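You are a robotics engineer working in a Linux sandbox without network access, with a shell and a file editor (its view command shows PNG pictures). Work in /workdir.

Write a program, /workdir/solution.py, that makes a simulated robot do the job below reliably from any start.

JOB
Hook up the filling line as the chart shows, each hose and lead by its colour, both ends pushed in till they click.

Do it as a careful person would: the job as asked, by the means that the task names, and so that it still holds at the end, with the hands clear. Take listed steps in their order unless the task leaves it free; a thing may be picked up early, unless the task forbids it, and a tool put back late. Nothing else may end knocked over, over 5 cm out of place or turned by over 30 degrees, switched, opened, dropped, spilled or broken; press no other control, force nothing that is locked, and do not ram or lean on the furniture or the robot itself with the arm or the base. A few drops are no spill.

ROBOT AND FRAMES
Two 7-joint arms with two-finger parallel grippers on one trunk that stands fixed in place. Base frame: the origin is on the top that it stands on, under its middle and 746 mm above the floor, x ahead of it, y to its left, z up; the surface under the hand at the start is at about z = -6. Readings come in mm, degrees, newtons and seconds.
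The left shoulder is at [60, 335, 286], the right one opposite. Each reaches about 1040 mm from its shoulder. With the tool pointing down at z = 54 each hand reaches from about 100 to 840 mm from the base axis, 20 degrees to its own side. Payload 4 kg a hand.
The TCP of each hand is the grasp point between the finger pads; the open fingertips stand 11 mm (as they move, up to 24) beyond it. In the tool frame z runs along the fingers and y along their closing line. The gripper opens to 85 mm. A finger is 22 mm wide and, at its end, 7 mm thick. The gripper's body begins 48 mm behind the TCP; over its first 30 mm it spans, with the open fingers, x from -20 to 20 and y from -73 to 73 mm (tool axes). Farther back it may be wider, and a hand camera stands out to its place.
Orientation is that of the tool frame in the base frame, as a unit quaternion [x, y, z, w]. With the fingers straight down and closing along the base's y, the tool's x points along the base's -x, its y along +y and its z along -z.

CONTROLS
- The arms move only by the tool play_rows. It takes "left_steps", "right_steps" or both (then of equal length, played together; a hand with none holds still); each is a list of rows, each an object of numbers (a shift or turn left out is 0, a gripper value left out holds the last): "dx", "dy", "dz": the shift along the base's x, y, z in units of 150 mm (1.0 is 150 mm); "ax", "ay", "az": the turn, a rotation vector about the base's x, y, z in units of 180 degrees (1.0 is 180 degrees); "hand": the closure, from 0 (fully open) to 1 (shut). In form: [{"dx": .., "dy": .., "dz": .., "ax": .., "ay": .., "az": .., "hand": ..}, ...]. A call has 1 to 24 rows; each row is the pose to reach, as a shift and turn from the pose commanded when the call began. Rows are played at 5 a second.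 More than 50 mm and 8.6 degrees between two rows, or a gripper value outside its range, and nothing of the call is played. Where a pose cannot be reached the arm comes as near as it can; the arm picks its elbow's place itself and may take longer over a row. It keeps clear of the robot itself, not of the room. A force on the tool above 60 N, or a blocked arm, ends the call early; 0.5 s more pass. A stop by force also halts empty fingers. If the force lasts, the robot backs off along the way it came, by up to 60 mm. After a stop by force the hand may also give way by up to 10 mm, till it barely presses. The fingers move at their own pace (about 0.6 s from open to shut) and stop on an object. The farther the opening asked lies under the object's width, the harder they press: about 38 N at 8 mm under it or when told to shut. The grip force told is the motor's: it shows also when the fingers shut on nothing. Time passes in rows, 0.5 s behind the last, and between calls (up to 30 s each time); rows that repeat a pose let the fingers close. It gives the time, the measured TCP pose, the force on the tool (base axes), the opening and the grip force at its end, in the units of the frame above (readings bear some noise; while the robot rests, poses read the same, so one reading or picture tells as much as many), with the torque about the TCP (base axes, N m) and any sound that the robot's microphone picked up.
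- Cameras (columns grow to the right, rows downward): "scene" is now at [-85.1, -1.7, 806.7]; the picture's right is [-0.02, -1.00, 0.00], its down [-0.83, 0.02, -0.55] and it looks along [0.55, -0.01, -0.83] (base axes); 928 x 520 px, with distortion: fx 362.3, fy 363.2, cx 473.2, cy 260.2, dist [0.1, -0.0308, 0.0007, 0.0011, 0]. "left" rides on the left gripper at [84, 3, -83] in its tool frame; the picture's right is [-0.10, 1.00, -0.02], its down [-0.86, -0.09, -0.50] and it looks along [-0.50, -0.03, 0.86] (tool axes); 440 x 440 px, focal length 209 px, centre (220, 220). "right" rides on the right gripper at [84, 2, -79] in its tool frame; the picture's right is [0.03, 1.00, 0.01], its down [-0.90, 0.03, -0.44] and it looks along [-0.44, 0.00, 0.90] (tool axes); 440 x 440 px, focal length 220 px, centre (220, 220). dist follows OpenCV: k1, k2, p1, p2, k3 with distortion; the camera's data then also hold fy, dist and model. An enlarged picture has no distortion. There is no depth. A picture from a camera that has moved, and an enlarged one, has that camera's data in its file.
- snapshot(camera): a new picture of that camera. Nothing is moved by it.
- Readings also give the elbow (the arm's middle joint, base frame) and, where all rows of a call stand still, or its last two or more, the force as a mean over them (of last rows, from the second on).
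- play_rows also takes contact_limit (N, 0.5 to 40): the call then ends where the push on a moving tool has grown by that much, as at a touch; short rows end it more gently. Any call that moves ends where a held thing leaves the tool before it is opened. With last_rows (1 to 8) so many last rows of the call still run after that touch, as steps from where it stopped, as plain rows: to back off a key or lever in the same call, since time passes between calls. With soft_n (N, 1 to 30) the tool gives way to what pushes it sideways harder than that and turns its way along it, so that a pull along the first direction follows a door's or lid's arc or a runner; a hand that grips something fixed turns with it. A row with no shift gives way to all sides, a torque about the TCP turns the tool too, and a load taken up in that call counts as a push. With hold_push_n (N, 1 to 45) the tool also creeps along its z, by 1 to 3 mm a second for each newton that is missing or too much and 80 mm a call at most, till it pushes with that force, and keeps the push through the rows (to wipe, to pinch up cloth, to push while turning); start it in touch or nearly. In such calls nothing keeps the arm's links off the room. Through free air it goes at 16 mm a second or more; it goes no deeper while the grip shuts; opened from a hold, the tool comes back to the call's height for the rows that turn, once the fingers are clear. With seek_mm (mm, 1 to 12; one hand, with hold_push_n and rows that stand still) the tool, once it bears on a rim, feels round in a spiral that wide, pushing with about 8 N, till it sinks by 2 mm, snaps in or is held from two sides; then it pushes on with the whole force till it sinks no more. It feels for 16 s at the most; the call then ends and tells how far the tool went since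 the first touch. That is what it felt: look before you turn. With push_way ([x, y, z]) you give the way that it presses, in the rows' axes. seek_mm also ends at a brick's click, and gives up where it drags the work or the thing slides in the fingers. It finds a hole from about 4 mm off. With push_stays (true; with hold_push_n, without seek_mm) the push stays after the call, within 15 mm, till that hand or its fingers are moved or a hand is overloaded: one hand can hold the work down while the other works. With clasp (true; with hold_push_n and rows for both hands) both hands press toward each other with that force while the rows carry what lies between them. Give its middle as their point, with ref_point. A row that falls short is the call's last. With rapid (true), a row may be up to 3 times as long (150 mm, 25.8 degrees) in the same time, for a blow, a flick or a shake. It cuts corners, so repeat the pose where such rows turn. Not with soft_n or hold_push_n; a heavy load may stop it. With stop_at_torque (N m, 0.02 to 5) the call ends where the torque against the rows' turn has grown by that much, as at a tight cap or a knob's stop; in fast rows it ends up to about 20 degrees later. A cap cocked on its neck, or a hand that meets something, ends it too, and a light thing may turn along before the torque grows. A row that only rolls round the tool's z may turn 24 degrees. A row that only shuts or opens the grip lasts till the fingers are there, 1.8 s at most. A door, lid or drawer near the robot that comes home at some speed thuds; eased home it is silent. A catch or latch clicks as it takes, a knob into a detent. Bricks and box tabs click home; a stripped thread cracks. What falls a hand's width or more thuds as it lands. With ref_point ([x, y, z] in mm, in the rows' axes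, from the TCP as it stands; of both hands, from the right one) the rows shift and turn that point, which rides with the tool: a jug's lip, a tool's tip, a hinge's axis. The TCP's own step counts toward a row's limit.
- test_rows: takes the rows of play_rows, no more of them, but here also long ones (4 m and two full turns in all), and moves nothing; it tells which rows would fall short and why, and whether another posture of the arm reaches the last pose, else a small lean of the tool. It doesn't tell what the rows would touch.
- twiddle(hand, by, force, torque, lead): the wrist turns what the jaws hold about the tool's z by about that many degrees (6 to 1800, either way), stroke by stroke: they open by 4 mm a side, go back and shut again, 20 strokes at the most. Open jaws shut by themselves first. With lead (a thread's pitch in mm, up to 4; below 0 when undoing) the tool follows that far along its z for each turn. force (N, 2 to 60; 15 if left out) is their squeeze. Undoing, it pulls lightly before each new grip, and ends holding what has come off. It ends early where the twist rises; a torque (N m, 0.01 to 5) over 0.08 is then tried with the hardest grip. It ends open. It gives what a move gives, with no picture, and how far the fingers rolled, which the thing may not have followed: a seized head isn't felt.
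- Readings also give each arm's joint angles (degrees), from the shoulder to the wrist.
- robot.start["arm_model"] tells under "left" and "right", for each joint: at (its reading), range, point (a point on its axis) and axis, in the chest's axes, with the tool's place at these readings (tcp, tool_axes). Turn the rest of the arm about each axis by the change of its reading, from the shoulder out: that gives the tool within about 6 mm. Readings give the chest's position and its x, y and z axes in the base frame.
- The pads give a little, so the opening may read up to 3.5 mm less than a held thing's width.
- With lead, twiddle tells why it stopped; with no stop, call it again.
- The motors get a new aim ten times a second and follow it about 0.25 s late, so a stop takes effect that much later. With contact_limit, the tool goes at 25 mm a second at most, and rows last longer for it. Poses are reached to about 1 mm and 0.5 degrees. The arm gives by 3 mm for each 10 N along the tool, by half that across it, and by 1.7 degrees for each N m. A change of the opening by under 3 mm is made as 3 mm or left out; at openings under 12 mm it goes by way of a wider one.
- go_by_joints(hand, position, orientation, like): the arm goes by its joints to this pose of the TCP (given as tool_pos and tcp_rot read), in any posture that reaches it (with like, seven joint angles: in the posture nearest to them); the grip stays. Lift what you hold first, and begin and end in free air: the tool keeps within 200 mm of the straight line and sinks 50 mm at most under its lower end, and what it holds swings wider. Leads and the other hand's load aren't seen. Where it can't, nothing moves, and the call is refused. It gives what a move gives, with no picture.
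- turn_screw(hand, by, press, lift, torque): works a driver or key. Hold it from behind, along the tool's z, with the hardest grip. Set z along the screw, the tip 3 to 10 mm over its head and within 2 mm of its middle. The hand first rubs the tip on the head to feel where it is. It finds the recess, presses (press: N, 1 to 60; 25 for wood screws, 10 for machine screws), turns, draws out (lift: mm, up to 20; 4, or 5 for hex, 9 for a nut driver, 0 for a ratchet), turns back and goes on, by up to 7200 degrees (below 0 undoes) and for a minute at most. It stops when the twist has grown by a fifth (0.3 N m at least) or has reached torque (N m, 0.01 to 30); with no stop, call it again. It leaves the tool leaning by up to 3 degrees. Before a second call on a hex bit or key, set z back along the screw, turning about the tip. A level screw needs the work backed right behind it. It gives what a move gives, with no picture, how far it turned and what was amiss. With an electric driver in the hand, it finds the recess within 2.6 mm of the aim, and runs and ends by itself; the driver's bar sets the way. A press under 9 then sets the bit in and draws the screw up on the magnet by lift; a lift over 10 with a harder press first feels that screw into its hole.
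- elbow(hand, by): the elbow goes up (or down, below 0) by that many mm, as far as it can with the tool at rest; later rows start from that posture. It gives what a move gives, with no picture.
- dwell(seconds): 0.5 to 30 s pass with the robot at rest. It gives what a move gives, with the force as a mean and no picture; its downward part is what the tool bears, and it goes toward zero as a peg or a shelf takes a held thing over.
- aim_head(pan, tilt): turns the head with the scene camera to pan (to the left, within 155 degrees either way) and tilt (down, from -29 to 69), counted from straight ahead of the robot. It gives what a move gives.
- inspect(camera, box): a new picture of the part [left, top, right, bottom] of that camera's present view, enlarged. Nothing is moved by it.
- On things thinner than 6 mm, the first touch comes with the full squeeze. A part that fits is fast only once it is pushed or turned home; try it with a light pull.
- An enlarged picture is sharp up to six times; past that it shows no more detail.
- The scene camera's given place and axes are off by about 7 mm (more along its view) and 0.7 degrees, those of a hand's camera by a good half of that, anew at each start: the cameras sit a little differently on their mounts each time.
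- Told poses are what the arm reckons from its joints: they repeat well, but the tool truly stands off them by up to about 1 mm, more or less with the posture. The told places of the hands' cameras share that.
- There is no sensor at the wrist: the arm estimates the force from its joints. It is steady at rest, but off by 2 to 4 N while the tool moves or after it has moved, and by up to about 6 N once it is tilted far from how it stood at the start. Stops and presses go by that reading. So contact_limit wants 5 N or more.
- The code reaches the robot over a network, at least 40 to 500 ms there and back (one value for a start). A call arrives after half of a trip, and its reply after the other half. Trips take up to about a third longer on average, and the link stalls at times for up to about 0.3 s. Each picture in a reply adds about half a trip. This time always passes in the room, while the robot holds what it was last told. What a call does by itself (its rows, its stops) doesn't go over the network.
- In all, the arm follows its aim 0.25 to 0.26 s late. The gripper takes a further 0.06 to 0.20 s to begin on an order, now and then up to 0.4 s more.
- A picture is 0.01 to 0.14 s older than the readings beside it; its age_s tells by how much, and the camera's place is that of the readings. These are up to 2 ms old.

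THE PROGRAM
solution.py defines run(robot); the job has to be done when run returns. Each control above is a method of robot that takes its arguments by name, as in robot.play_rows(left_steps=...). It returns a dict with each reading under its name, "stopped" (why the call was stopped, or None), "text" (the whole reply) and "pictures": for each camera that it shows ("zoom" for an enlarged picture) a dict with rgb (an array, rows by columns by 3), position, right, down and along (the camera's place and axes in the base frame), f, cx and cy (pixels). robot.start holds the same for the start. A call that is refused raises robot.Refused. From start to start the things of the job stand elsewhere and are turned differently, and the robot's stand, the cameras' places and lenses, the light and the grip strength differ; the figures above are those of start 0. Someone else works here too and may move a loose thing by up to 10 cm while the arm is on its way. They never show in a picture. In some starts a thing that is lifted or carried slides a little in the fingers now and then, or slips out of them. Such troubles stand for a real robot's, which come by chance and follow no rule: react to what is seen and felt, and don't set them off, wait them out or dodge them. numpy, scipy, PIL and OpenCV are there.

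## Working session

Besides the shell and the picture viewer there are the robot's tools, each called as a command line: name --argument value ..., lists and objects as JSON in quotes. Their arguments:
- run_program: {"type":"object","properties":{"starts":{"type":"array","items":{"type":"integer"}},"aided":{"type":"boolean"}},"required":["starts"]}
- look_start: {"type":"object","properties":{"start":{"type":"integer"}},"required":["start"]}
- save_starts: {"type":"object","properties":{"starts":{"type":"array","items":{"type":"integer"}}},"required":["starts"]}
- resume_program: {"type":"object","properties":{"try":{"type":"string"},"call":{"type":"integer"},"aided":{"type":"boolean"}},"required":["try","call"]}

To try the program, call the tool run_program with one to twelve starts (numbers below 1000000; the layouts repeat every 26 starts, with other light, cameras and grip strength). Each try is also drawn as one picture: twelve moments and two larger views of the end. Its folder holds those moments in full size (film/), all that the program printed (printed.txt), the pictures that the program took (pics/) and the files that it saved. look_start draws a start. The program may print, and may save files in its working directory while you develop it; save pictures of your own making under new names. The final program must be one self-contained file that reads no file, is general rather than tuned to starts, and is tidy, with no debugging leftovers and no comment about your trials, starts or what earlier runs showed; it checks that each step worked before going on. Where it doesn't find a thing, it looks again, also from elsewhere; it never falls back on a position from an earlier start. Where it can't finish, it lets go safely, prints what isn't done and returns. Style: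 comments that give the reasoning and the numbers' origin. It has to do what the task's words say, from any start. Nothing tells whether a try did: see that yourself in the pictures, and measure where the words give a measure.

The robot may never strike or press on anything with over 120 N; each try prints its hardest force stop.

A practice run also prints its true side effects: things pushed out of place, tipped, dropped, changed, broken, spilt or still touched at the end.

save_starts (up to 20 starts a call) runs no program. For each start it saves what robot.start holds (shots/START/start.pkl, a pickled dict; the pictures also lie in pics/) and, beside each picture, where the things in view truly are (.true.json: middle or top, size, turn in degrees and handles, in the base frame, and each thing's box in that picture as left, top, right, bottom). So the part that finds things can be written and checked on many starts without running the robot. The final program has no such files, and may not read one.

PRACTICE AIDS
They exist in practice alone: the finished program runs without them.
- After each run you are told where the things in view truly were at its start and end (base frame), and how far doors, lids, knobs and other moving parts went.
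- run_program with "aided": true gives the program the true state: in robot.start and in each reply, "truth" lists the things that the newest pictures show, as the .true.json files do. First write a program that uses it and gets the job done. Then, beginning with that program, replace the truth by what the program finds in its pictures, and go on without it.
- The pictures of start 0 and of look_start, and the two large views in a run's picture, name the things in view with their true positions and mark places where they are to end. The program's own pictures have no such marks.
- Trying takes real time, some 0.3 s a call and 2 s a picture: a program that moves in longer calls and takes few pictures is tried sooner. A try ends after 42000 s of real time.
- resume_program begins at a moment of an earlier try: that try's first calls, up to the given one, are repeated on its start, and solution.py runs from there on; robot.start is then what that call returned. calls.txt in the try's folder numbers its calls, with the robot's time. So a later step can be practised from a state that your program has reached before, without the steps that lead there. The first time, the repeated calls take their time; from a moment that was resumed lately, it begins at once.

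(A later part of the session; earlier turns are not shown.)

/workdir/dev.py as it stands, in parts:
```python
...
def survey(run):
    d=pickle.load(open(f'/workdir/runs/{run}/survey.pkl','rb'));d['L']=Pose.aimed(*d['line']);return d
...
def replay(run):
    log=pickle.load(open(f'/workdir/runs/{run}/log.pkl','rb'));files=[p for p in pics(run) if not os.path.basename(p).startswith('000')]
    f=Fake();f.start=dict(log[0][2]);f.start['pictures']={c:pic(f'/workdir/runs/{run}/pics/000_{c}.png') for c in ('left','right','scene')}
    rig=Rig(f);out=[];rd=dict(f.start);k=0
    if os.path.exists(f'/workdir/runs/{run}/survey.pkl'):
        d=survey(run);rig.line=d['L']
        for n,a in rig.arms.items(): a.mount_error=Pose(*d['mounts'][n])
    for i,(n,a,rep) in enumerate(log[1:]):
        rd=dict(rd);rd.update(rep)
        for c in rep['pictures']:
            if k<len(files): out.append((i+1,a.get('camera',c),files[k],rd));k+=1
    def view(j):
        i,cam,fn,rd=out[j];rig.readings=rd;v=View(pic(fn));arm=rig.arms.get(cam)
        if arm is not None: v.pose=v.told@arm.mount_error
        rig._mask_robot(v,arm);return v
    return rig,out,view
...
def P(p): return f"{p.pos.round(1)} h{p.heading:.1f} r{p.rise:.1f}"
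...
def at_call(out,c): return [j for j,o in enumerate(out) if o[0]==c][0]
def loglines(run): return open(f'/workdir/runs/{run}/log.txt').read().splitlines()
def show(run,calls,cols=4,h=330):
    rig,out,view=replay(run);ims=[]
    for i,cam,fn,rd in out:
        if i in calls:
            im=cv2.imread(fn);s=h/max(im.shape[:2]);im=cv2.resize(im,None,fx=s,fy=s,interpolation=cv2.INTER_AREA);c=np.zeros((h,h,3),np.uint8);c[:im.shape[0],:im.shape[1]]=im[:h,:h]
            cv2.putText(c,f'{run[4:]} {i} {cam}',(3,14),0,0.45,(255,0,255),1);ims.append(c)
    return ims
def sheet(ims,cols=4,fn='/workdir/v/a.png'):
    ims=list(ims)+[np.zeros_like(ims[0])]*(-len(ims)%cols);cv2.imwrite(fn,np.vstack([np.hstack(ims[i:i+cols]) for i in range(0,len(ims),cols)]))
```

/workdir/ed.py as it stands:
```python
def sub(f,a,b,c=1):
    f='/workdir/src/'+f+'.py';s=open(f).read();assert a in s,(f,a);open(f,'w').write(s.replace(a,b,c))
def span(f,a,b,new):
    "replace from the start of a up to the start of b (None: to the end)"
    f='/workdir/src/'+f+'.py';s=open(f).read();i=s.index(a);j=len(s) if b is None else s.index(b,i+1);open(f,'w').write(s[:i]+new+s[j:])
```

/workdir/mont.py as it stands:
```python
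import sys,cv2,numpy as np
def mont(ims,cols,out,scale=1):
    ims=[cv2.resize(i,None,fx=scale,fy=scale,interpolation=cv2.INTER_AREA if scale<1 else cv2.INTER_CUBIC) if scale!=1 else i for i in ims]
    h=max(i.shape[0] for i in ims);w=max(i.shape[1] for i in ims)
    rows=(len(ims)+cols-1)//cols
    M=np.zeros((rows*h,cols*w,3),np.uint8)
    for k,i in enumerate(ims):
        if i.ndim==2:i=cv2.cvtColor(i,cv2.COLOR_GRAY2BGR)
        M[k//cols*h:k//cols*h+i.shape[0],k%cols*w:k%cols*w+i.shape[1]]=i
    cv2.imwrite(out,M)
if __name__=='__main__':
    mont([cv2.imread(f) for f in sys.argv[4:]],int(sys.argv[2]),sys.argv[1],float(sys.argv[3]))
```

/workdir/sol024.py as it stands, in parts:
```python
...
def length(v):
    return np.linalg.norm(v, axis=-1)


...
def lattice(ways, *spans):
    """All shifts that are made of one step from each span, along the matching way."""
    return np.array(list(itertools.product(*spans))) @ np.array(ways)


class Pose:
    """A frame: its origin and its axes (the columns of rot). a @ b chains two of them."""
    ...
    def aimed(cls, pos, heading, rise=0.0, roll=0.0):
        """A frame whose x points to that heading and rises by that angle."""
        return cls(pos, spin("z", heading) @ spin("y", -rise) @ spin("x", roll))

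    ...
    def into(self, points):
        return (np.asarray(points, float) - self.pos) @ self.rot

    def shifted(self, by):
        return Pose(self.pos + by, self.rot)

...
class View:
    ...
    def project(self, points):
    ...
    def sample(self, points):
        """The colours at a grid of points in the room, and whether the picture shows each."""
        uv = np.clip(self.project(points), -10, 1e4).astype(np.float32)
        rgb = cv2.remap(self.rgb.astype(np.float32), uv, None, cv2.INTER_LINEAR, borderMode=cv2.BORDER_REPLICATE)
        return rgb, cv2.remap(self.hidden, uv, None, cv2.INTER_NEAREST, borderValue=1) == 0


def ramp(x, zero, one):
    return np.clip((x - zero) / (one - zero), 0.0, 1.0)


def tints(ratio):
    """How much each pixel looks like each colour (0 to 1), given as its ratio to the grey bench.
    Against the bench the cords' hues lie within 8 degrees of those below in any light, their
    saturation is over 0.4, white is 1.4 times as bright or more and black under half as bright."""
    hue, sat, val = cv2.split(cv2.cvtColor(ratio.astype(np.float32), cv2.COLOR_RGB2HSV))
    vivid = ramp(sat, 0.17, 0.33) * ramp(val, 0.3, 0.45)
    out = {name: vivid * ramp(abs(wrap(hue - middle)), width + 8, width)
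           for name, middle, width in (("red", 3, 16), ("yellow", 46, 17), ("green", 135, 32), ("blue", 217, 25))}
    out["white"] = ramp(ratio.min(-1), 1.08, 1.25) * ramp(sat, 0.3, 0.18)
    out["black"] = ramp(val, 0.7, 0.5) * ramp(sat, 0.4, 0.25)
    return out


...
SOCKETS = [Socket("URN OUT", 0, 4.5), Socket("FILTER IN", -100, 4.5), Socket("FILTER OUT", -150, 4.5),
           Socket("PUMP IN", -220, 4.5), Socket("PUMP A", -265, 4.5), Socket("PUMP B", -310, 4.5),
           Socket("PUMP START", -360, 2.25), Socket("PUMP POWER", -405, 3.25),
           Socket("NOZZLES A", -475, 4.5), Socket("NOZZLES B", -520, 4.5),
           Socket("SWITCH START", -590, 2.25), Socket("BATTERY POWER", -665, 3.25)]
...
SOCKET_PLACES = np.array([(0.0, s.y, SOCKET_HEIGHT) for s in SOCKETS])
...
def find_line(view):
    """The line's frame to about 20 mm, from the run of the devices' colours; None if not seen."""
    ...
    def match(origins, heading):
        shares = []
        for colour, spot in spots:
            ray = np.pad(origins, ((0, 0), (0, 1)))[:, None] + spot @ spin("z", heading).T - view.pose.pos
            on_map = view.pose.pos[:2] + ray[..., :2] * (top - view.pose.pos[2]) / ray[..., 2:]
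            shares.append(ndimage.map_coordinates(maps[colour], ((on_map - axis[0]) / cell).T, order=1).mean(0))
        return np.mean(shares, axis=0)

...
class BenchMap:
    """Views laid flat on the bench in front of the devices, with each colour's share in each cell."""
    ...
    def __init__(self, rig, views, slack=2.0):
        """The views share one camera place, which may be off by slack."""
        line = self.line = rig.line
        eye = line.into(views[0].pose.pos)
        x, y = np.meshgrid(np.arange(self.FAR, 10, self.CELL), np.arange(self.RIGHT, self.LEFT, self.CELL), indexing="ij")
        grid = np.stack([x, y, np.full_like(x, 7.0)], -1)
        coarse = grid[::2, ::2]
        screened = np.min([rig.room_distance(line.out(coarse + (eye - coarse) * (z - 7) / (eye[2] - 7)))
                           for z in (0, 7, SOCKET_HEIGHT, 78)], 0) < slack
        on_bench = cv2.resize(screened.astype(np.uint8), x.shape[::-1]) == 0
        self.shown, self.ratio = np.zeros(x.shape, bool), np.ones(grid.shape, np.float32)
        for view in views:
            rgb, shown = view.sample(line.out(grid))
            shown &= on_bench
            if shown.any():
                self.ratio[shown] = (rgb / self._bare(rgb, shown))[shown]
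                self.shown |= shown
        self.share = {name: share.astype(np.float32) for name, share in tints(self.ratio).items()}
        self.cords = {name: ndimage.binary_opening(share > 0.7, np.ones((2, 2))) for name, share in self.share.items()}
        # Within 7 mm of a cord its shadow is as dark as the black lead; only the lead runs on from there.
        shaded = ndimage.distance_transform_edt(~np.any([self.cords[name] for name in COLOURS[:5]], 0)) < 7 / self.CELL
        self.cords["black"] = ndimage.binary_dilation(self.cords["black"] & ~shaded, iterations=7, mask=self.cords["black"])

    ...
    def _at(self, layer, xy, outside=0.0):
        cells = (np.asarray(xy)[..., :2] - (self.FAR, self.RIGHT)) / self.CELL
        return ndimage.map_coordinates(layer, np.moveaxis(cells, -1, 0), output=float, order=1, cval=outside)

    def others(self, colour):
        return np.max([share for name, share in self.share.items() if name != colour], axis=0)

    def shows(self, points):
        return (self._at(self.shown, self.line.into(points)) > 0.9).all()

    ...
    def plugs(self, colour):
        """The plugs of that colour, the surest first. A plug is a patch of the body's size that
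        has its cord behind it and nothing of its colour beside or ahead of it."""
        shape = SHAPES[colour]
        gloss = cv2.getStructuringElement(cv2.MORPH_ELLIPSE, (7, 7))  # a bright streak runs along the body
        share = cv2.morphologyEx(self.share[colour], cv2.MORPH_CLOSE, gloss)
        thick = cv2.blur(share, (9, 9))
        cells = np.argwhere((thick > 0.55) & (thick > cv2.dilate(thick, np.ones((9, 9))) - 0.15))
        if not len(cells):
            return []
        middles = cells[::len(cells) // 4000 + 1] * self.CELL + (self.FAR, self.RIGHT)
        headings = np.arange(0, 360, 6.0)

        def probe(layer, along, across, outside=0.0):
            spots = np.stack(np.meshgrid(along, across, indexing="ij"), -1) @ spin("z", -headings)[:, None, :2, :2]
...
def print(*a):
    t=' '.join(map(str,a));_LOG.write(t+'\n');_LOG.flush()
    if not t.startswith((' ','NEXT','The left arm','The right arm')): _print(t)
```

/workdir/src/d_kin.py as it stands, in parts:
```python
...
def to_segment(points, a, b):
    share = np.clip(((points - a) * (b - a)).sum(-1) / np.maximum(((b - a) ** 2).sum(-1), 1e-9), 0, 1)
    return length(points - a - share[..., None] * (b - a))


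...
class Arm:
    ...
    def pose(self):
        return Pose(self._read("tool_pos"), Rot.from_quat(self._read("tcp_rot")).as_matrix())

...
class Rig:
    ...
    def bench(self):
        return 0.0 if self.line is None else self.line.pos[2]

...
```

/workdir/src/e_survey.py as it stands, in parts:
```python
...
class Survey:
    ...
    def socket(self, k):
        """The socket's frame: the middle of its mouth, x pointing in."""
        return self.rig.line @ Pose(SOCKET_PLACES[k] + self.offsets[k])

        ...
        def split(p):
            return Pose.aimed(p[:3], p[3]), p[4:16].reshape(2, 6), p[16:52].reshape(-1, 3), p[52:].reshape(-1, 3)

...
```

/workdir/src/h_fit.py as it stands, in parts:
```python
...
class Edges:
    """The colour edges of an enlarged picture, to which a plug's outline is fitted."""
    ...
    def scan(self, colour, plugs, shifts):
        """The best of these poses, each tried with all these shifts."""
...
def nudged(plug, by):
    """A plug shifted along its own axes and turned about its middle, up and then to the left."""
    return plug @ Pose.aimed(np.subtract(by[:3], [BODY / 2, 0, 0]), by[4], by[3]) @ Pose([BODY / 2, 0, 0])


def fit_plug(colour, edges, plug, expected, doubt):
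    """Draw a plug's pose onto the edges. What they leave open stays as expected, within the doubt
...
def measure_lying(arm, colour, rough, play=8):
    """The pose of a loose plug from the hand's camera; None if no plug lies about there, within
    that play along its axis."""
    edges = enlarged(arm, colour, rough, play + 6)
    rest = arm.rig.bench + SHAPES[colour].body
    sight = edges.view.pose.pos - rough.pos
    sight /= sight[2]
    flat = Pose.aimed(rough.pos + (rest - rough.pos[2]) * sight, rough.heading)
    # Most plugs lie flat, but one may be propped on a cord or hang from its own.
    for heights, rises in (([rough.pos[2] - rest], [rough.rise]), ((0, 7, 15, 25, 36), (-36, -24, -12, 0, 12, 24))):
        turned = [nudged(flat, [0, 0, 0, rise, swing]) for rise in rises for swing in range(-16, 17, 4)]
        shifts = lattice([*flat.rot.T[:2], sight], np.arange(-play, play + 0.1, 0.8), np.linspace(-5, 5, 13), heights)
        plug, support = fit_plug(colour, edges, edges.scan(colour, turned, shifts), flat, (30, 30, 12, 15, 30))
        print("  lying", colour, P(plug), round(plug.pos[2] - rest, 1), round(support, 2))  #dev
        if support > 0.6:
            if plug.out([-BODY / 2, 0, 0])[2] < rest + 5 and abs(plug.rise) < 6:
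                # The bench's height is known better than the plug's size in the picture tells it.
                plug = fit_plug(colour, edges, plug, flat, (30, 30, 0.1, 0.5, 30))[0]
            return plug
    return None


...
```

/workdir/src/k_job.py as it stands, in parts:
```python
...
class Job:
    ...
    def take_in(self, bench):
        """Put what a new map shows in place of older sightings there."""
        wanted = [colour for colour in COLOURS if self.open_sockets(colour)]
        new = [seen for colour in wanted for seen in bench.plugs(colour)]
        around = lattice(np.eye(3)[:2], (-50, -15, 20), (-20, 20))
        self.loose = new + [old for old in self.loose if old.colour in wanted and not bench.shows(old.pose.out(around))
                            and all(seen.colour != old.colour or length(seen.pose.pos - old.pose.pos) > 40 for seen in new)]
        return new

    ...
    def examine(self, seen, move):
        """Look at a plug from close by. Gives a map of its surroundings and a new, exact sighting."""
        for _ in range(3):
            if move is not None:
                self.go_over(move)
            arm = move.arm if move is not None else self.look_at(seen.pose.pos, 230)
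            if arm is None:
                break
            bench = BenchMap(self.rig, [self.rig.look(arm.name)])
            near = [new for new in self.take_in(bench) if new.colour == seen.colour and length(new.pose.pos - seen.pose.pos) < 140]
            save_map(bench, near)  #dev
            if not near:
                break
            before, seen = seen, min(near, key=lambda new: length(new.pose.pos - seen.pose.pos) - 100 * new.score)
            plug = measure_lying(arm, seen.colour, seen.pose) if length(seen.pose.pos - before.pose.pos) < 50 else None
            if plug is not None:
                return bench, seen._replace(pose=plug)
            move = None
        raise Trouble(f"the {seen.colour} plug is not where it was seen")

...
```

```bash
cd /workdir && cat > cases.py <<'E'
# collects (run, colour, plug pose, hand snapshot, head zooms) from the logs
from dev import *
import re
def cases(run):
    L=loglines(run);rig,out,view=replay(run);log=pickle.load(open(f'runs/{run}/log.pkl','rb'));plugged={};res=[]
    lab={s.label:k for k,s in enumerate(SOCKETS)}
    for i,l in enumerate(L):
        m=re.match(r'  JUDGE (.*) (True|False)',l)
        if m: plugged[lab[m[1]]]=True
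        m=re.match(r'NEXT (\w+) .* call (\d+)',l)
        if m and i+1<len(L):
            n=re.match(r'  lying \w+ \[(.*)\] h(\S+) r(\S+) (\S+) (\S+)',L[i+1]);c=int(m[2])
            if n and float(n[5])>.6:
                j=[j for j,o in enumerate(out) if o[0]>c][0]
                h=[j for j,o in enumerate(out) if o[0]<=c and o[1]=='scene'][-2:]
                res.append((m[1],Pose.aimed(np.array(n[1].split(),float),float(n[2]),float(n[3])),j,h,dict(plugged)))
    return rig,out,view,res
RUNS=[os.path.basename(r) for r in sorted(glob.glob('/workdir/runs/02[3-9]_*')+glob.glob('/workdir/runs/03*_*')) if os.path.exists(r+'/log.pkl')]
E
cat > t25.py <<'E'
from cases import *
for run in RUNS:
    rig,out,view,res=cases(run);t=''
    for col,p,j,h,pl in res:
        if col!='white': continue
        rig.plugged=pl;v=view(j);m=BenchMap(rig,[v]);pts=p.out(lattice(np.eye(3)[:2],np.arange(-24,-3,2),(-3,0,3)))
        r=np.median(m._at(m.ratio.min(-1),rig.line.into(pts)));rgb=np.median(v.sample(pts[None])[0].mean(-1))
        x=m.ratio.min(-1)[m.shown];t+=' | %3.0f %3.0f %.2f n%.3f'%(rgb/r,rgb,r,np.percentile(x,90)-np.median(x))
    print(run[4:],t[:75])
E
python3 t25.py
```

```text
start10  | 111 181 1.64 n0.034 | 127 191 1.51 n0.029
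start17  | 133 206 1.54 n0.023 | 116 207 1.78 n0.026
start2  | 155 218 1.41 n0.018 | 163 238 1.46 n0.025
start3  | 118 229 1.94 n0.024 | 147 245 1.66 n0.017 | 116 226 1.94 n0.023
start6  | 171 239 1.40 n0.024 | 162 229 1.41 n0.024 | 167 210 1.26 n0.018 | 146 21
start7  | 147 251 1.71 n0.022 | 166 253 1.53 n0.018
start8  | 120 219 1.83 n0.018 | 143 250 1.75 n0.014
start9  | 120 215 1.79 n0.027 | 123 213 1.72 n0.028
start12  | 139 230 1.66 n0.024 | 140 234 1.68 n0.037 | 124 243 1.95 n0.036 | 110 22
start15  | 133 220 1.66 n0.029 | 145 230 1.59 n0.022
start16  | 166 229 1.38 n0.021 | 145 217 1.50 n0.022
start18  | 141 249 1.76 n0.018 | 146 242 1.66 n0.023
start19  | 119 204 1.73 n0.021 | 148 246 1.66 n0.023
start20  | 111 164 1.49 n0.024 | 143 215 1.50 n0.028 | 135 176 1.30 n0.018
start21  | 172 247 1.44 n0.016 | 173 244 1.42 n0.029
start23  | 112 197 1.77 n0.024 | 126 198 1.56 n0.020
start25  | 119 211 1.77 n0.036 | 127 223 1.76 n0.035 | 113 207 1.84 n0.020 | 118 22
start6  | 156 228 1.46 n0.031 | 154 224 1.46 n0.032 | 162 206 1.27 n0.017 | 153 23
start26  | 130 227 1.75 n0.026 | 117 211 1.81 n0.022
start27  | 137 217 1.59 n0.021 | 129 212 1.65 n0.028
start30  | 119 202 1.71 n0.033 | 126 212 1.68 n0.020
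start31  | 130 183 1.41 n0.027 | 104 162 1.56 n0.028
start36  |  99 187 1.89 n0.030 | 104 183 1.76 n0.026
start38  | 173 217 1.26 n0.021 | 117 192 1.64 n0.027
start39  | 174 220 1.27 n0.023
start40  | 119 216 1.80 n0.034 | 131 236 1.81 n0.029
start41  | 147 212 1.44 n0.027 | 155 229 1.48 n0.022
start50  | 200 254 1.27 n0.016 | 146 202 1.39 n0.027
```

```bash
cd /workdir && rm -f v/a.png && cat > t25.py <<'E'
from cases import *
ims=[]
def crop(m,layer,xy,r=70):
    c=np.round((np.array(xy)-(m.FAR,m.RIGHT))/m.CELL).astype(int);a=np.pad(layer,((r,r),(r,r))+((0,0),)*(layer.ndim-2))[c[0]:c[0]+2*r,c[1]:c[1]+2*r]
    if a.ndim==2: a=np.dstack([a]*3)
    return cv2.resize(bgr(a),None,fx=1.5,fy=1.5)[::-1,::-1]
for run,calls,xy in (('025_start39',(428,431,437,443),(-81,-689)),('025_start38',(191,198),(-56,-559))):
    rig,out,view=replay(run);rig.plugged={k:True for k in (7,11)}
    for c in calls:
        j=[j for j,o in enumerate(out) if o[0]>=c-1][0] if run[-2:]=='38' else at_call(out,c);v=view(j);m=BenchMap(rig,[v]);x=m.ratio.min(-1)
        g=np.array(xy)+lattice(np.eye(2),range(-30,31),range(-30,31))
        print(run,out[j][:2],np.percentile(m._at(x,g),[50,90,95,99]),np.median(v.sample(rig.line.out(np.c_[g,0*g[:,0]])[None])[0][0],0),[(round(s.score,2)) for s in m.plugs('white')])
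        ims.append(np.vstack([crop(m,m.ratio*150*(0.5+.5*m.shown[...,None]),xy),crop(m,(x-.9)*800,xy),crop(m,m.share['white']*255,xy)]))
cv2.imwrite('v/a.png',np.hstack(ims))
E
python3 t25.py
```

```text
025_start39 (428, 'scene') [1.   1.04 1.18 1.24] [201.82 205.57 201.16] []
025_start39 (431, 'right') [1.   1.04 1.18 1.22] [186.22 181.06 168.22] []
025_start39 (437, 'right') [1.   1.03 1.16 1.23] [209.02 202.76 188.64] []
025_start39 (443, 'right') [1.   1.04 1.18 1.23] [194.77 188.89 175.34] []
025_start38 (191, 'right') [1.01 1.04 1.19 1.46] [162.01 161.88 139.02] []
025_start38 (198, 'right') [1.01 1.05 1.22 1.48] [145.44 145.3  124.56] []
```

View /workdir/v/a.png

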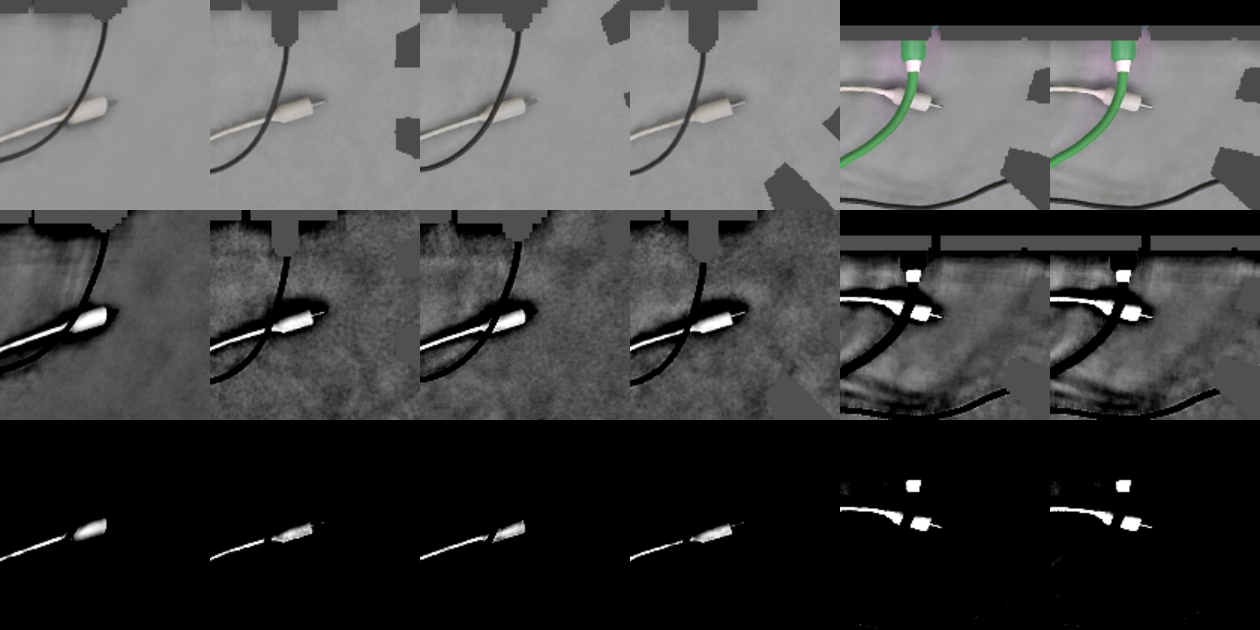

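```bash
cd /workdir && rm -f v/a.png && grep -E "NEXT|TOW|HOOK|Trying|JUDGE" runs/025_start36/log.txt | head -40 | cut -c1-150; cat > t26.py <<'E'
from dev import *
rig,out,view=replay('025_start36')
print([(o[0],o[1][0]) for o in out if 40<o[0]<260])
E
python3 t26.py
```

```text
NEXT white [(30, [-88.0, -189.0], 'right'), (5, [-43.0, -557.0], 'right')] call 39
  HOOK right SWITCH START swing 52 at [ -37. -554.   11.] h-52 lean 10 roll 0 endroll 0 open 20 slide 0 cost 3.1 to [-120. -590.]
  JUDGE SWITCH START True
NEXT white [(3, [-138.0, -275.0], 'right')] call 71
  HOOK right PUMP START swing -72 at [-129. -280.    7.] h72 lean 10 roll 0 endroll 0 open 26 slide 0 cost 1.9 to [-120. -360.]
  JUDGE PUMP START True
NEXT red [(65, [-118.0, -115.0], None), (43, [-41.0, 150.0], None), (69, [-45.0, 135.0], None)] call 104
Trying again, since the red plug is not where it was seen.
NEXT red [(66, [-118.0, -115.0], None), (53, [-41.0, 150.0], None), (78, [-45.0, 135.0], None)] call 123
  TOW right r 3.5 at [-37.  28.   4.] h67 lean 35 roll 0 endroll 0 open 22 slide 0 cost 18.6 to [-108. -103.] []
NEXT red [(30, [-130.0, -264.0], 'right'), (33, [-97.0, 12.0], None), (60, [-98.0, -4.0], None)] call 141
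  HOOK right FILTER IN swing 88 at [-124. -265.    8.] h-88 lean 10 roll 0 endroll 15 open 28 slide 0 cost 4.7 to [-120. -100.]
  JUDGE FILTER IN True
NEXT red [(20, [-203.0, 56.0], None)] call 180
Trying again, since the red plug is not where it was seen.
NEXT red [(30, [-203.0, 56.0], None), (20, [-27.0, -83.0], None)] call 197
Trying again, since the red plug is not where it was seen.
NEXT red [(30, [-203.0, 56.0], None), (30, [-27.0, -83.0], None)] call 204
Trying again, since the red plug is not where it was seen.
NEXT red [(40, [-203.0, 56.0], None), (30, [-27.0, -83.0], None)] call 221
Trying again, since the red plug is not where it was seen.
NEXT red [(40, [-203.0, 56.0], None), (40, [-27.0, -83.0], None)] call 228
Trying again, since the red plug is not where it was seen.
NEXT red [(50, [-203.0, 56.0], None), (40, [-26.0, -81.0], None)] call 245
Trying again, since the red plug is not where it was seen.
NEXT red [(50, [-203.0, 56.0], None), (50, [-26.0, -81.0], None)] call 254
  TOW left r 8 at [-197.   41.    8.] h123 lean 35 roll -24 endroll -24 open 22 slide 0 cost 19.0 to [-185. -106.] []
NEXT black [(10, [-208.0, -300.0], 'right'), (7, [-135.0, -699.0], 'left')] call 273
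  HOOK left BATTERY POWER swing 121 at [-126. -699.    7.] h-121 lean 10 roll 0 endroll 0 open 26 slide 0 cost 3.3 to [-120. -665.]
  JUDGE BATTERY POWER True
NEXT black [(6, [-212.0, -323.0], 'right')] call 306
  HOOK right PUMP POWER swing -97 at [-202. -325.    7.] h97 lean 10 roll 0 endroll 0 open 26 slide 0 cost 3.6 to [ -70. -405.]
  JUDGE PUMP POWER True
NEXT blue [(5, [-287.0, -208.0], 'left'), (42, [-153.0, 143.0], None)] call 338
  HOOK left NOZZLES A swing 83 at [-279. -209.    8.] h-83 lean 5 roll 0 endroll 0 open 28 slide 0 cost 7.0 to [-120. -475.]
  JUDGE NOZZLES A True
NEXT blue [(7, [-195.0, -169.0], 'right')] call 374
  HOOK right PUMP A swing -102 at [-187. -185.   15.] h102 lean 10 roll 0 endroll 0 open 22 slide 20 cost 6.7 to [-120. -265.]
  JUDGE PUMP A True
NEXT green [(14, [-387.0, -697.0], 'left'), (8, [-271.0, -393.0], 'right')] call 417
[(42, 'r'), (43, 'r'), (46, 'r'), (51, 'r'), (66, 'r'), (70, 's'), (71, 's'), (74, 'r'), (75, 'r'), (78, 'r'), (83, 'r'), (99, 'r'), (103, 's'), (104, 's'), (108, 'r'), (109, 'r'), (112, 'r'), (113, 'r'), (116, 'r'), (117, 'r'), (122, 's'), (123, 's'), (127, 'r'), (128, 'r'), (140, 's'), (141, 's'), (144, 'r'), (145, 'r'), (148, 'r'), (153, 'r'), (174, 'r'), (179, 's'), (180, 's'), (183, 'l'), (184, 'l'), (187, 'l'), (188, 'l'), (191, 'l'), (192, 'l'), (196, 's'), (197, 's'), (200, 'r'), (203, 's'), (204, 's'), (207, 'l'), (208, 'l'), (211, 'l'), (212, 'l'), (215, 'l'), (216, 'l'), (220, 's'), (221, 's'), (224, 'r'), (227, 's'), (228, 's'), (231, 'l'), (232, 'l'), (235, 'l'), (236, 'l'), (239, 'l'), (240, 'l'), (244, 's'), (245, 's'), (249, 'r'), (253, 's'), (254, 's'), (257, 'l'), (258, 'l')]
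```

```bash
cd /workdir && rm -f v/a.png && cat > t26.py <<'E'
from dev import *
sheet(show('025_start36',[103,108,109,117,179,183,184,187,188,200,257,258],h=320),4)
E
python3 t26.py
```

```text
(no output)
```

View /workdir/v/a.png

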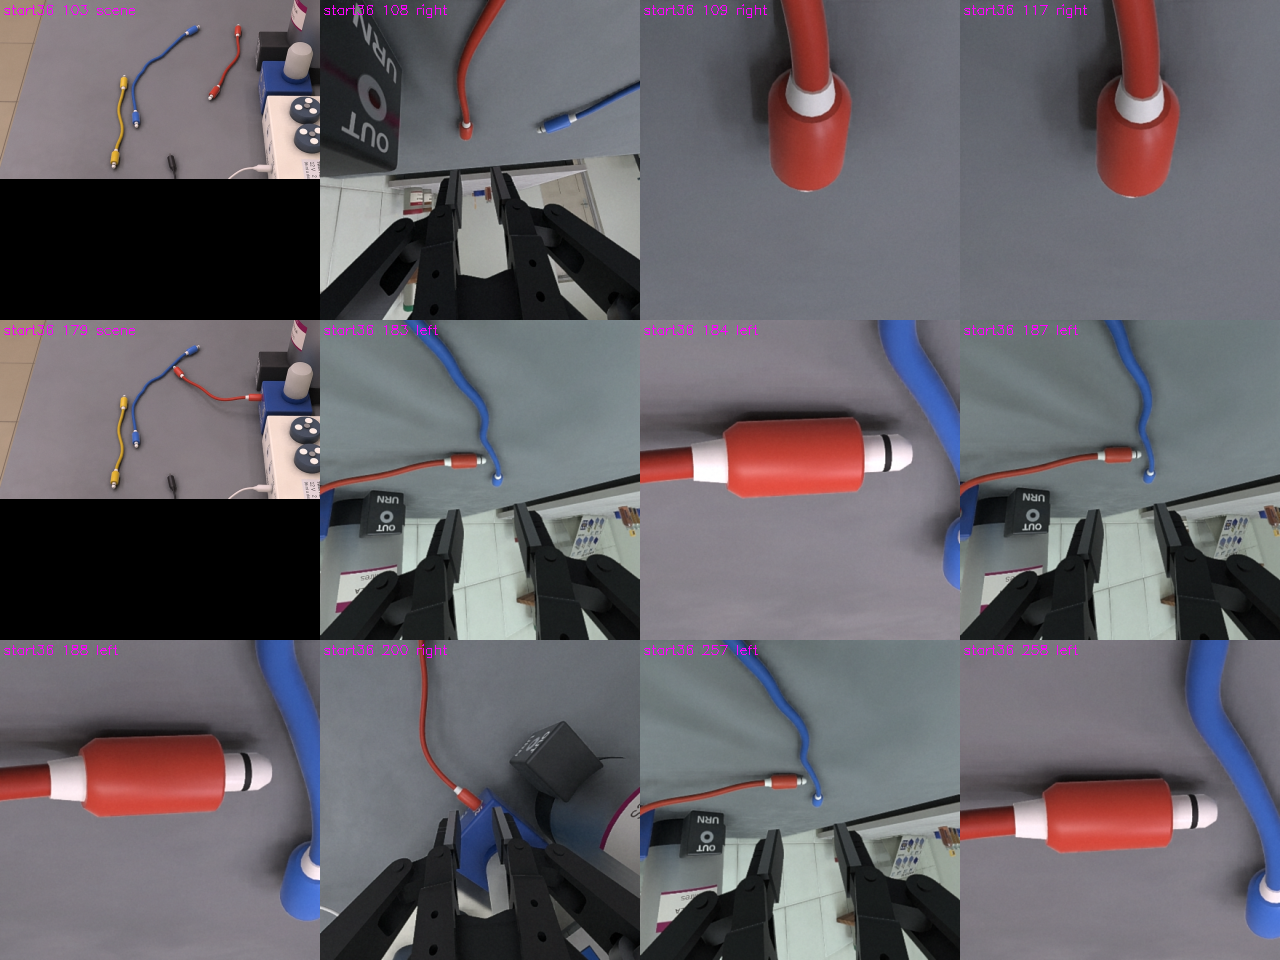

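```bash
cd /workdir && rm -rf src025 && cp -r src src025 && cat > t27.py <<'E'
# detection test: true plugs found? other sightings
from cases import *
from multiprocessing import Pool
def one(run):
    rig,out,view,res=cases(run);R=[]
    L0=find_line(view(0));mid=SOCKET_PLACES.mean(0);e=rig.head.pose.pos
    e=view(0).pose.pos;true,ray=rig.line.out(mid)-e,L0.out(mid)-e;sh=true-ray*true[2]/ray[2]
    for col,p,j,h,pl in res:
        rig.plugged=pl
        for kind in ('hand','head'):
            if kind=='hand': m=BenchMap(rig,[view(j)])
            else:
                vs=[view(i) for i in h]
                for v in vs: v.pose=v.pose.shifted(sh)
                m=BenchMap(rig,vs,4)
            for c in {col,'white','black'}:
                R.append((run,out[j][0],kind,c,rig.line.into(p.pos) if c==col else None,p.heading,[(rig.line.into(s.pose.pos),s.pose.heading,s.score) for s in m.plugs(c)],2-sum(k in pl for k in WIRING[c]),int(m.cords[c].sum())))
    return R
if __name__=='__main__':
    cv2.setNumThreads(1)
    with Pool(2) as P_: R=sum(P_.map(one,RUNS),[])
    pickle.dump(R,open(sys.argv[1],'wb'))
E
cat > t28.py <<'E'
import pickle,sys,numpy as np,collections
for f in sys.argv[1:]:
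    R=pickle.load(open(f,'rb'));print(f)
    for kind in ('hand','head'):
        t=''
        for c in ("red","yellow","blue","green","white","black"):
            sc=[];er=[];extra=0;hi=0
            for run,call,k,col,p,h,found,n,area in R:
                if k!=kind or col!=c: continue
                extra+=max(len(found)-n,0);hi+=max(sum(x[2]>.65 for x in found)-n,0)
                if p is not None:
                    g=[(s,np.linalg.norm((q-p)[:2]),abs((hh-h+180)%360-180)) for q,hh,s in found if np.linalg.norm((q-p)[:2])<30]
                    sc.append(max(g)[0] if g else 0)
                    if g: er.append(max(g)[1:])
            sc=np.array(sc);er=np.array(er);t+=f"\n   {c:6} n{len(sc)} miss{(sc==0).sum()} p10 {np.percentile(sc,10):.2f} med {np.median(sc):.2f} err {np.percentile(er,90,axis=0).round(1)} extra {extra}/{hi}"
        print(' ',kind,t)
E
time OMP_NUM_THREADS=1 OPENBLAS_NUM_THREADS=1 python3 t27.py det0.pkl; python3 t28.py det0.pkl
```

```text
det0.pkl
  hand 
   red    n68 miss0 p10 1.00 med 1.00 err [6.5 3.8] extra 3/2
   yellow n55 miss0 p10 1.00 med 1.00 err [6.8 3.4] extra 0/0
   blue   n58 miss0 p10 1.00 med 1.00 err [5.8 3. ] extra 1/0
   green  n53 miss0 p10 1.00 med 1.00 err [4.9 3.6] extra 0/0
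   white  n66 miss0 p10 0.74 med 0.98 err [6.3 5.2] extra 2/0
   black  n59 miss0 p10 0.92 med 1.00 err [3.7 5. ] extra 1/0
  head 
   red    n68 miss0 p10 0.86 med 1.00 err [17.3  4.4] extra 4/0
   yellow n55 miss0 p10 0.96 med 1.00 err [15.   4.1] extra 4/0
   blue   n58 miss0 p10 1.00 med 1.00 err [13.8  3.7] extra 0/0
   green  n53 miss1 p10 1.00 med 1.00 err [12.1  4.2] extra 0/0
   white  n66 miss0 p10 0.83 med 0.96 err [12.4  5.7] extra 14/0
   black  n59 miss4 p10 0.70 med 0.95 err [12.1  6.2] extra 25/1
real	2m53.335s
user	5m3.128s
sys	0m1.996s
```

```bash
cd /workdir && python3 - <<'E'
from ed import *
sub('b_view','def tints(ratio):','def tints(ratio, white=0.25):')
sub('b_view',"saturation is over 0.4, white is 1.4 times as bright or more and black under half as bright.","saturation is over 0.4, black is under half as bright and white brighter by that share.")
sub('b_view','ramp(ratio.min(-1), 1.08, 1.25)','ramp(ratio.min(-1) - 1, 0.03 + white / 5, white)')
sub('g_cords','''        self.share = {name: share.astype(np.float32) for name, share in tints(self.ratio).items()}
''','''        # White is 1.2 times as bright as a bench that shines, and twice as bright as a dull one.
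        peak = cv2.dilate(cv2.blur(self.ratio.min(-1), (5, 5)), np.ones((11, 11)))
        self.share = {name: share.astype(np.float32) for name, share in tints(self.ratio, np.clip((peak - 1) / 2, 0.11, 0.25)).items()}
''')
sub('g_cords','''        share = cv2.morphologyEx(self.share[colour], cv2.MORPH_CLOSE, gloss)
''','''        bridged = cv2.morphologyEx(self.cords[colour].astype(np.float32), cv2.MORPH_CLOSE, gloss, iterations=3)
        covered = bridged * cv2.dilate(self.others(colour), np.ones((3, 3)))  # another cord may hang across it
        share = cv2.morphologyEx(np.maximum(self.share[colour], covered), cv2.MORPH_CLOSE, gloss)
''')
sub('g_cords','''        line = self.line = rig.line
        eye = line.into(views[0].pose.pos)
''','''        line = self.line = rig.line
        self.eye = views[0].pose.pos
        eye = line.into(self.eye)
''')
sub('k_job','''        new = [seen for colour in wanted for seen in bench.plugs(colour)]
''','''        new = [seen for colour in wanted for seen in bench.plugs(colour) if all(  # not the end that is in its socket
            to_segment(self.survey.socket(k).pos, bench.eye, seen.pose.pos) > 18 for k in self.wiring[colour] if k in self.rig.plugged)]
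''')
span('h_fit','    # Most plugs lie flat','        plug, support = fit_plug(colour, edges, edges.scan(colour, turned','''    # Most plugs lie flat and as the map shows. A slanting view puts the map far off, and a plug may
    # be propped on a cord or hang from its own; the search widens to these cases.
    for heights, rises, swings, more in (([rough.pos[2] - rest], [rough.rise], 16, 0), ([0], [0], 48, 8),
                                         ((0, 7, 15, 25, 36), (-36, -24, -12, 0, 12, 24), 16, 0)):
        turned = [nudged(flat, [0, 0, 0, rise, swing]) for rise in rises for swing in range(-swings, swings + 1, 4)]
        shifts = lattice([*flat.rot.T[:2], sight], *(np.arange(-span - more, span + more + 0.1, 0.8) for span in (play, 4.8)), heights)
''')
span('k_job','            if not near:\n                break','            move = None\n        raise','''            before, seen = seen, min(near, key=lambda new: length(new.pose.pos - seen.pose.pos) - 100 * new.score, default=seen)
            # Its outline may show a plug where its colour doesn't.
            plug = measure_lying(arm, seen.colour, seen.pose, 8 if near else 18) if length(seen.pose.pos - before.pose.pos) < 50 else None
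            if plug is not None:
                return bench, seen._replace(pose=plug)
            if not near:
                break
''')
E
grep -n "def examine" -A24 src/k_job.py; cat > t26.py <<'E'
import dev
from dev import *
rig,out,view=replay('025_start36')
for c in (108,112,116,183,187,191,207,211,231,257):
    j=at_call(out,c);m=BenchMap(rig,[view(j)]);v=view(j+1);s=min(m.plugs('red'),key=lambda s:length(v.project(s.pose.pos)-v.size/2))
    dev.enlarged=lambda *a:Edges(v,rig.line,s.pose.pos);print(c,P(s.pose));t=time.time();measure_lying(rig.arms['left'],'red',s.pose)
E
python3 t26.py; rm v/a.png; python3 t25.py;  OMP_NUM_THREADS=1 OPENBLAS_NUM_THREADS=1 python3 t27.py det1.pkl; python3 t28.py det1.pkl
```

```text
209:    def examine(self, seen, move):
210-        """Look at a plug from close by. Gives a map of its surroundings and a new, exact sighting."""
211-        for _ in range(3):
212-            if move is not None:
213-                self.go_over(move)
214-            arm = move.arm if move is not None else self.look_at(seen.pose.pos, 230)
215-            if arm is None:
216-                break
217-            bench = BenchMap(self.rig, [self.rig.look(arm.name)])
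218-            near = [new for new in self.take_in(bench) if new.colour == seen.colour and length(new.pose.pos - seen.pose.pos) < 140]
219-            save_map(bench, near)  #dev
220-            before, seen = seen, min(near, key=lambda new: length(new.pose.pos - seen.pose.pos) - 100 * new.score, default=seen)
221-            # Its outline may show a plug where its colour doesn't.
222-            plug = measure_lying(arm, seen.colour, seen.pose, 8 if near else 18) if length(seen.pose.pos - before.pose.pos) < 50 else None
223-            if plug is not None:
224-                return bench, seen._replace(pose=plug)
225-            if not near:
226-                break
227-            move = None
228-        raise Trouble(f"the {seen.colour} plug is not where it was seen")
229-
230-    def take(self, move, seen):
231-        """Take a plug, after a last look, or its cord. Gives the handle's pose in the tool's frame."""
232-        arm, hold, colour = move.arm, move.hold, seen.colour
233-        self.go_over(move)
108 [1010.9 -163.8    3.4] h-1.4 r0.0
  lying red [ 996.7 -163.5    4.4] h-6.7 r-2.5 1.0 0.46
  lying red [ 988.5 -162.6    5. ] h-6.5 r-2.9 1.6 0.8
112 [ 995.8 -163.7    3.4] h-7.4 r0.0
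  lying red [ 988.4 -162.4    5. ] h-7.0 r-0.1 1.6 0.98
116 [1009.6 -163.8    3.4] h-1.4 r0.0
  lying red [ 996.8 -163.5    4.2] h-6.7 r-2.0 0.8 0.46
  lying red [ 988.5 -162.6    4.9] h-7.0 r0.0 1.5 0.97
183 [917.6 -14.2   3.4] h28.6 r0.0
  lying red [915.4  -8.5   1. ] h41.8 r0.8 -2.4 0.22
  lying red [905.8   1.    4. ] h26.5 r-3.8 0.7 0.99
187 [919.6 -13.1   3.4] h22.6 r0.0
  lying red [915.8 -18.2  -0.7] h11.0 r-1.0 -4.1 0.2
  lying red [905.5   1.6   4.4] h26.1 r-4.0 1.0 1.0
191 [919.  -11.8   3.4] h28.6 r0.0
  lying red [912.    4.4   8.1] h55.2 r8.7 4.7 0.22
  lying red [905.9   1.3   4.1] h26.5 r-3.8 0.7 1.0
207 [918.9 -13.    3.4] h28.6 r0.0
  lying red [915.6  -8.2   0.8] h44.6 r-1.7 -2.6 0.21
  lying red [905.9   1.1   3.8] h26.9 r-3.7 0.4 0.99
211 [919.6 -13.1   3.4] h22.6 r0.0
  lying red [911.2 -13.8   1.2] h8.0 r-3.5 -2.2 0.23
  lying red [905.6   1.5   4. ] h26.0 r-4.0 0.6 1.0
231 [918.9 -13.    3.4] h28.6 r0.0
  lying red [914.1  -6.5   1.6] h42.8 r0.6 -1.8 0.21
  lying red [906.1   1.2   4.1] h26.7 r-3.7 0.7 1.0
257 [901.6   8.5   3.4] h46.6 r0.0
  lying red [905.7   1.4   3.9] h26.8 r-3.7 0.5 1.0
025_start39 (428, 'scene') [1.   1.04 1.18 1.24] [201.82 205.57 201.16] [np.float64(0.81)]
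025_start39 (431, 'right') [1.   1.04 1.18 1.22] [186.22 181.06 168.22] [np.float64(0.5)]
025_start39 (437, 'right') [1.   1.03 1.16 1.23] [209.02 202.76 188.64] [np.float64(0.51)]
025_start39 (443, 'right') [1.   1.04 1.18 1.23] [194.77 188.89 175.34] [np.float64(0.49)]
025_start38 (191, 'right') [1.01 1.04 1.19 1.46] [162.01 161.88 139.02] [np.float64(0.8)]
025_start38 (198, 'right') [1.01 1.05 1.22 1.48] [145.44 145.3  124.56] [np.float64(0.8)]
det1.pkl
  hand 
   red    n68 miss0 p10 1.00 med 1.00 err [6.6 3.5] extra 3/0
   yellow n55 miss0 p10 0.99 med 1.00 err [6.7 3.5] extra 0/0
   blue   n58 miss0 p10 1.00 med 1.00 err [5.8 3. ] extra 3/0
   green  n53 miss0 p10 1.00 med 1.00 err [4.9 3.4] extra 0/0
   white  n66 miss0 p10 0.83 med 0.98 err [6.1 5.3] extra 17/5
   black  n59 miss0 p10 0.94 med 1.00 err [3.7 5. ] extra 2/0
  head 
   red    n68 miss0 p10 0.85 med 1.00 err [17.3  5.3] extra 4/0
   yellow n55 miss0 p10 0.95 med 1.00 err [15.4  3.8] extra 6/0
   blue   n58 miss0 p10 1.00 med 1.00 err [13.8  3.8] extra 1/0
   green  n53 miss1 p10 1.00 med 1.00 err [12.1  4.2] extra 0/0
   white  n66 miss0 p10 0.81 med 0.94 err [12.9  5.9] extra 18/5
   black  n59 miss4 p10 0.74 med 0.95 err [12.2  6. ] extra 21/1
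```

```bash
cd /workdir && rm -f v/a.png && cat > t29.py <<'E'
from cases import *
R=pickle.load(open(sys.argv[1],'rb'));ims=[]
def crop(m,layer,xy,r=60):
    c=np.round((np.array(xy)-(m.FAR,m.RIGHT))/m.CELL).astype(int);a=np.pad(layer,((r,r),(r,r))+((0,0),)*(layer.ndim-2))[c[0]:c[0]+2*r,c[1]:c[1]+2*r]
    if a.ndim==2: a=np.dstack([a]*3)
    return cv2.resize(bgr(a),(140,140))[::-1,::-1].copy()
for run,call,k,col,p,h,found,n,area in R:
    if col==sys.argv[2] and len(found)>n and found[n][2]>.52:
        rig,out,view,res=cases(run);_,_,j,hh,pl=[r for r in res if out[r[2]][0]==call][0];rig.plugged=pl
        if k=='hand': m=BenchMap(rig,[view(j)])
        else:
            L0=find_line(view(0));mid=SOCKET_PLACES.mean(0);e=view(0).pose.pos;true,ray=rig.line.out(mid)-e,L0.out(mid)-e;sh=true-ray*true[2]/ray[2]
            vs=[view(i) for i in hh]
            for v in vs: v.pose=v.pose.shifted(sh)
            m=BenchMap(rig,vs,4)
        q,_,s=found[-1];print(run,call,k,q.round(),round(s,2))
        im=np.vstack([crop(m,m.ratio*150*(0.5+.5*m.shown[...,None]),q[:2]),crop(m,m.share[col]*255,q[:2])]);cv2.putText(im,f'{run[9:]} {k} {s:.2f}',(2,12),0,.4,(0,0,255),1);ims.append(im)
sheet(ims[:27],9)
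E
python3 t29.py det1.pkl white
```

```text
023_start17 152 head [-110. -442.    7.] 0.56
023_start7 218 hand [ -11. -424.    7.] 0.55
023_start8 351 hand [-127. -488.    7.] 0.71
024_start12 498 hand [-158. -417.    7.] 0.5
024_start12 518 hand [ -27. -483.    7.] 0.55
024_start12 598 hand [ -22. -358.    7.] 0.75
024_start21 108 hand [ -14. -305.    7.] 0.66
024_start21 108 head [ -39. -341.    7.] 0.54
024_start23 462 hand [-121. -502.    7.] 0.56
024_start25 47 head [ -55. -382.    7.] 0.5
024_start25 83 head [-427. -688.    7.] 0.74
024_start25 124 head [-427. -688.    7.] 0.74
024_start25 143 head [-424. -639.    7.] 0.5
024_start25 163 head [-427. -688.    7.] 0.78
024_start6 442 hand [ -40. -475.    7.] 0.55
025_start36 568 hand [ -40. -601.    7.] 0.69
025_start40 238 hand [ -83. -844.    7.] 0.74
025_start40 468 hand [ -10. -417.    7.] 0.55
```

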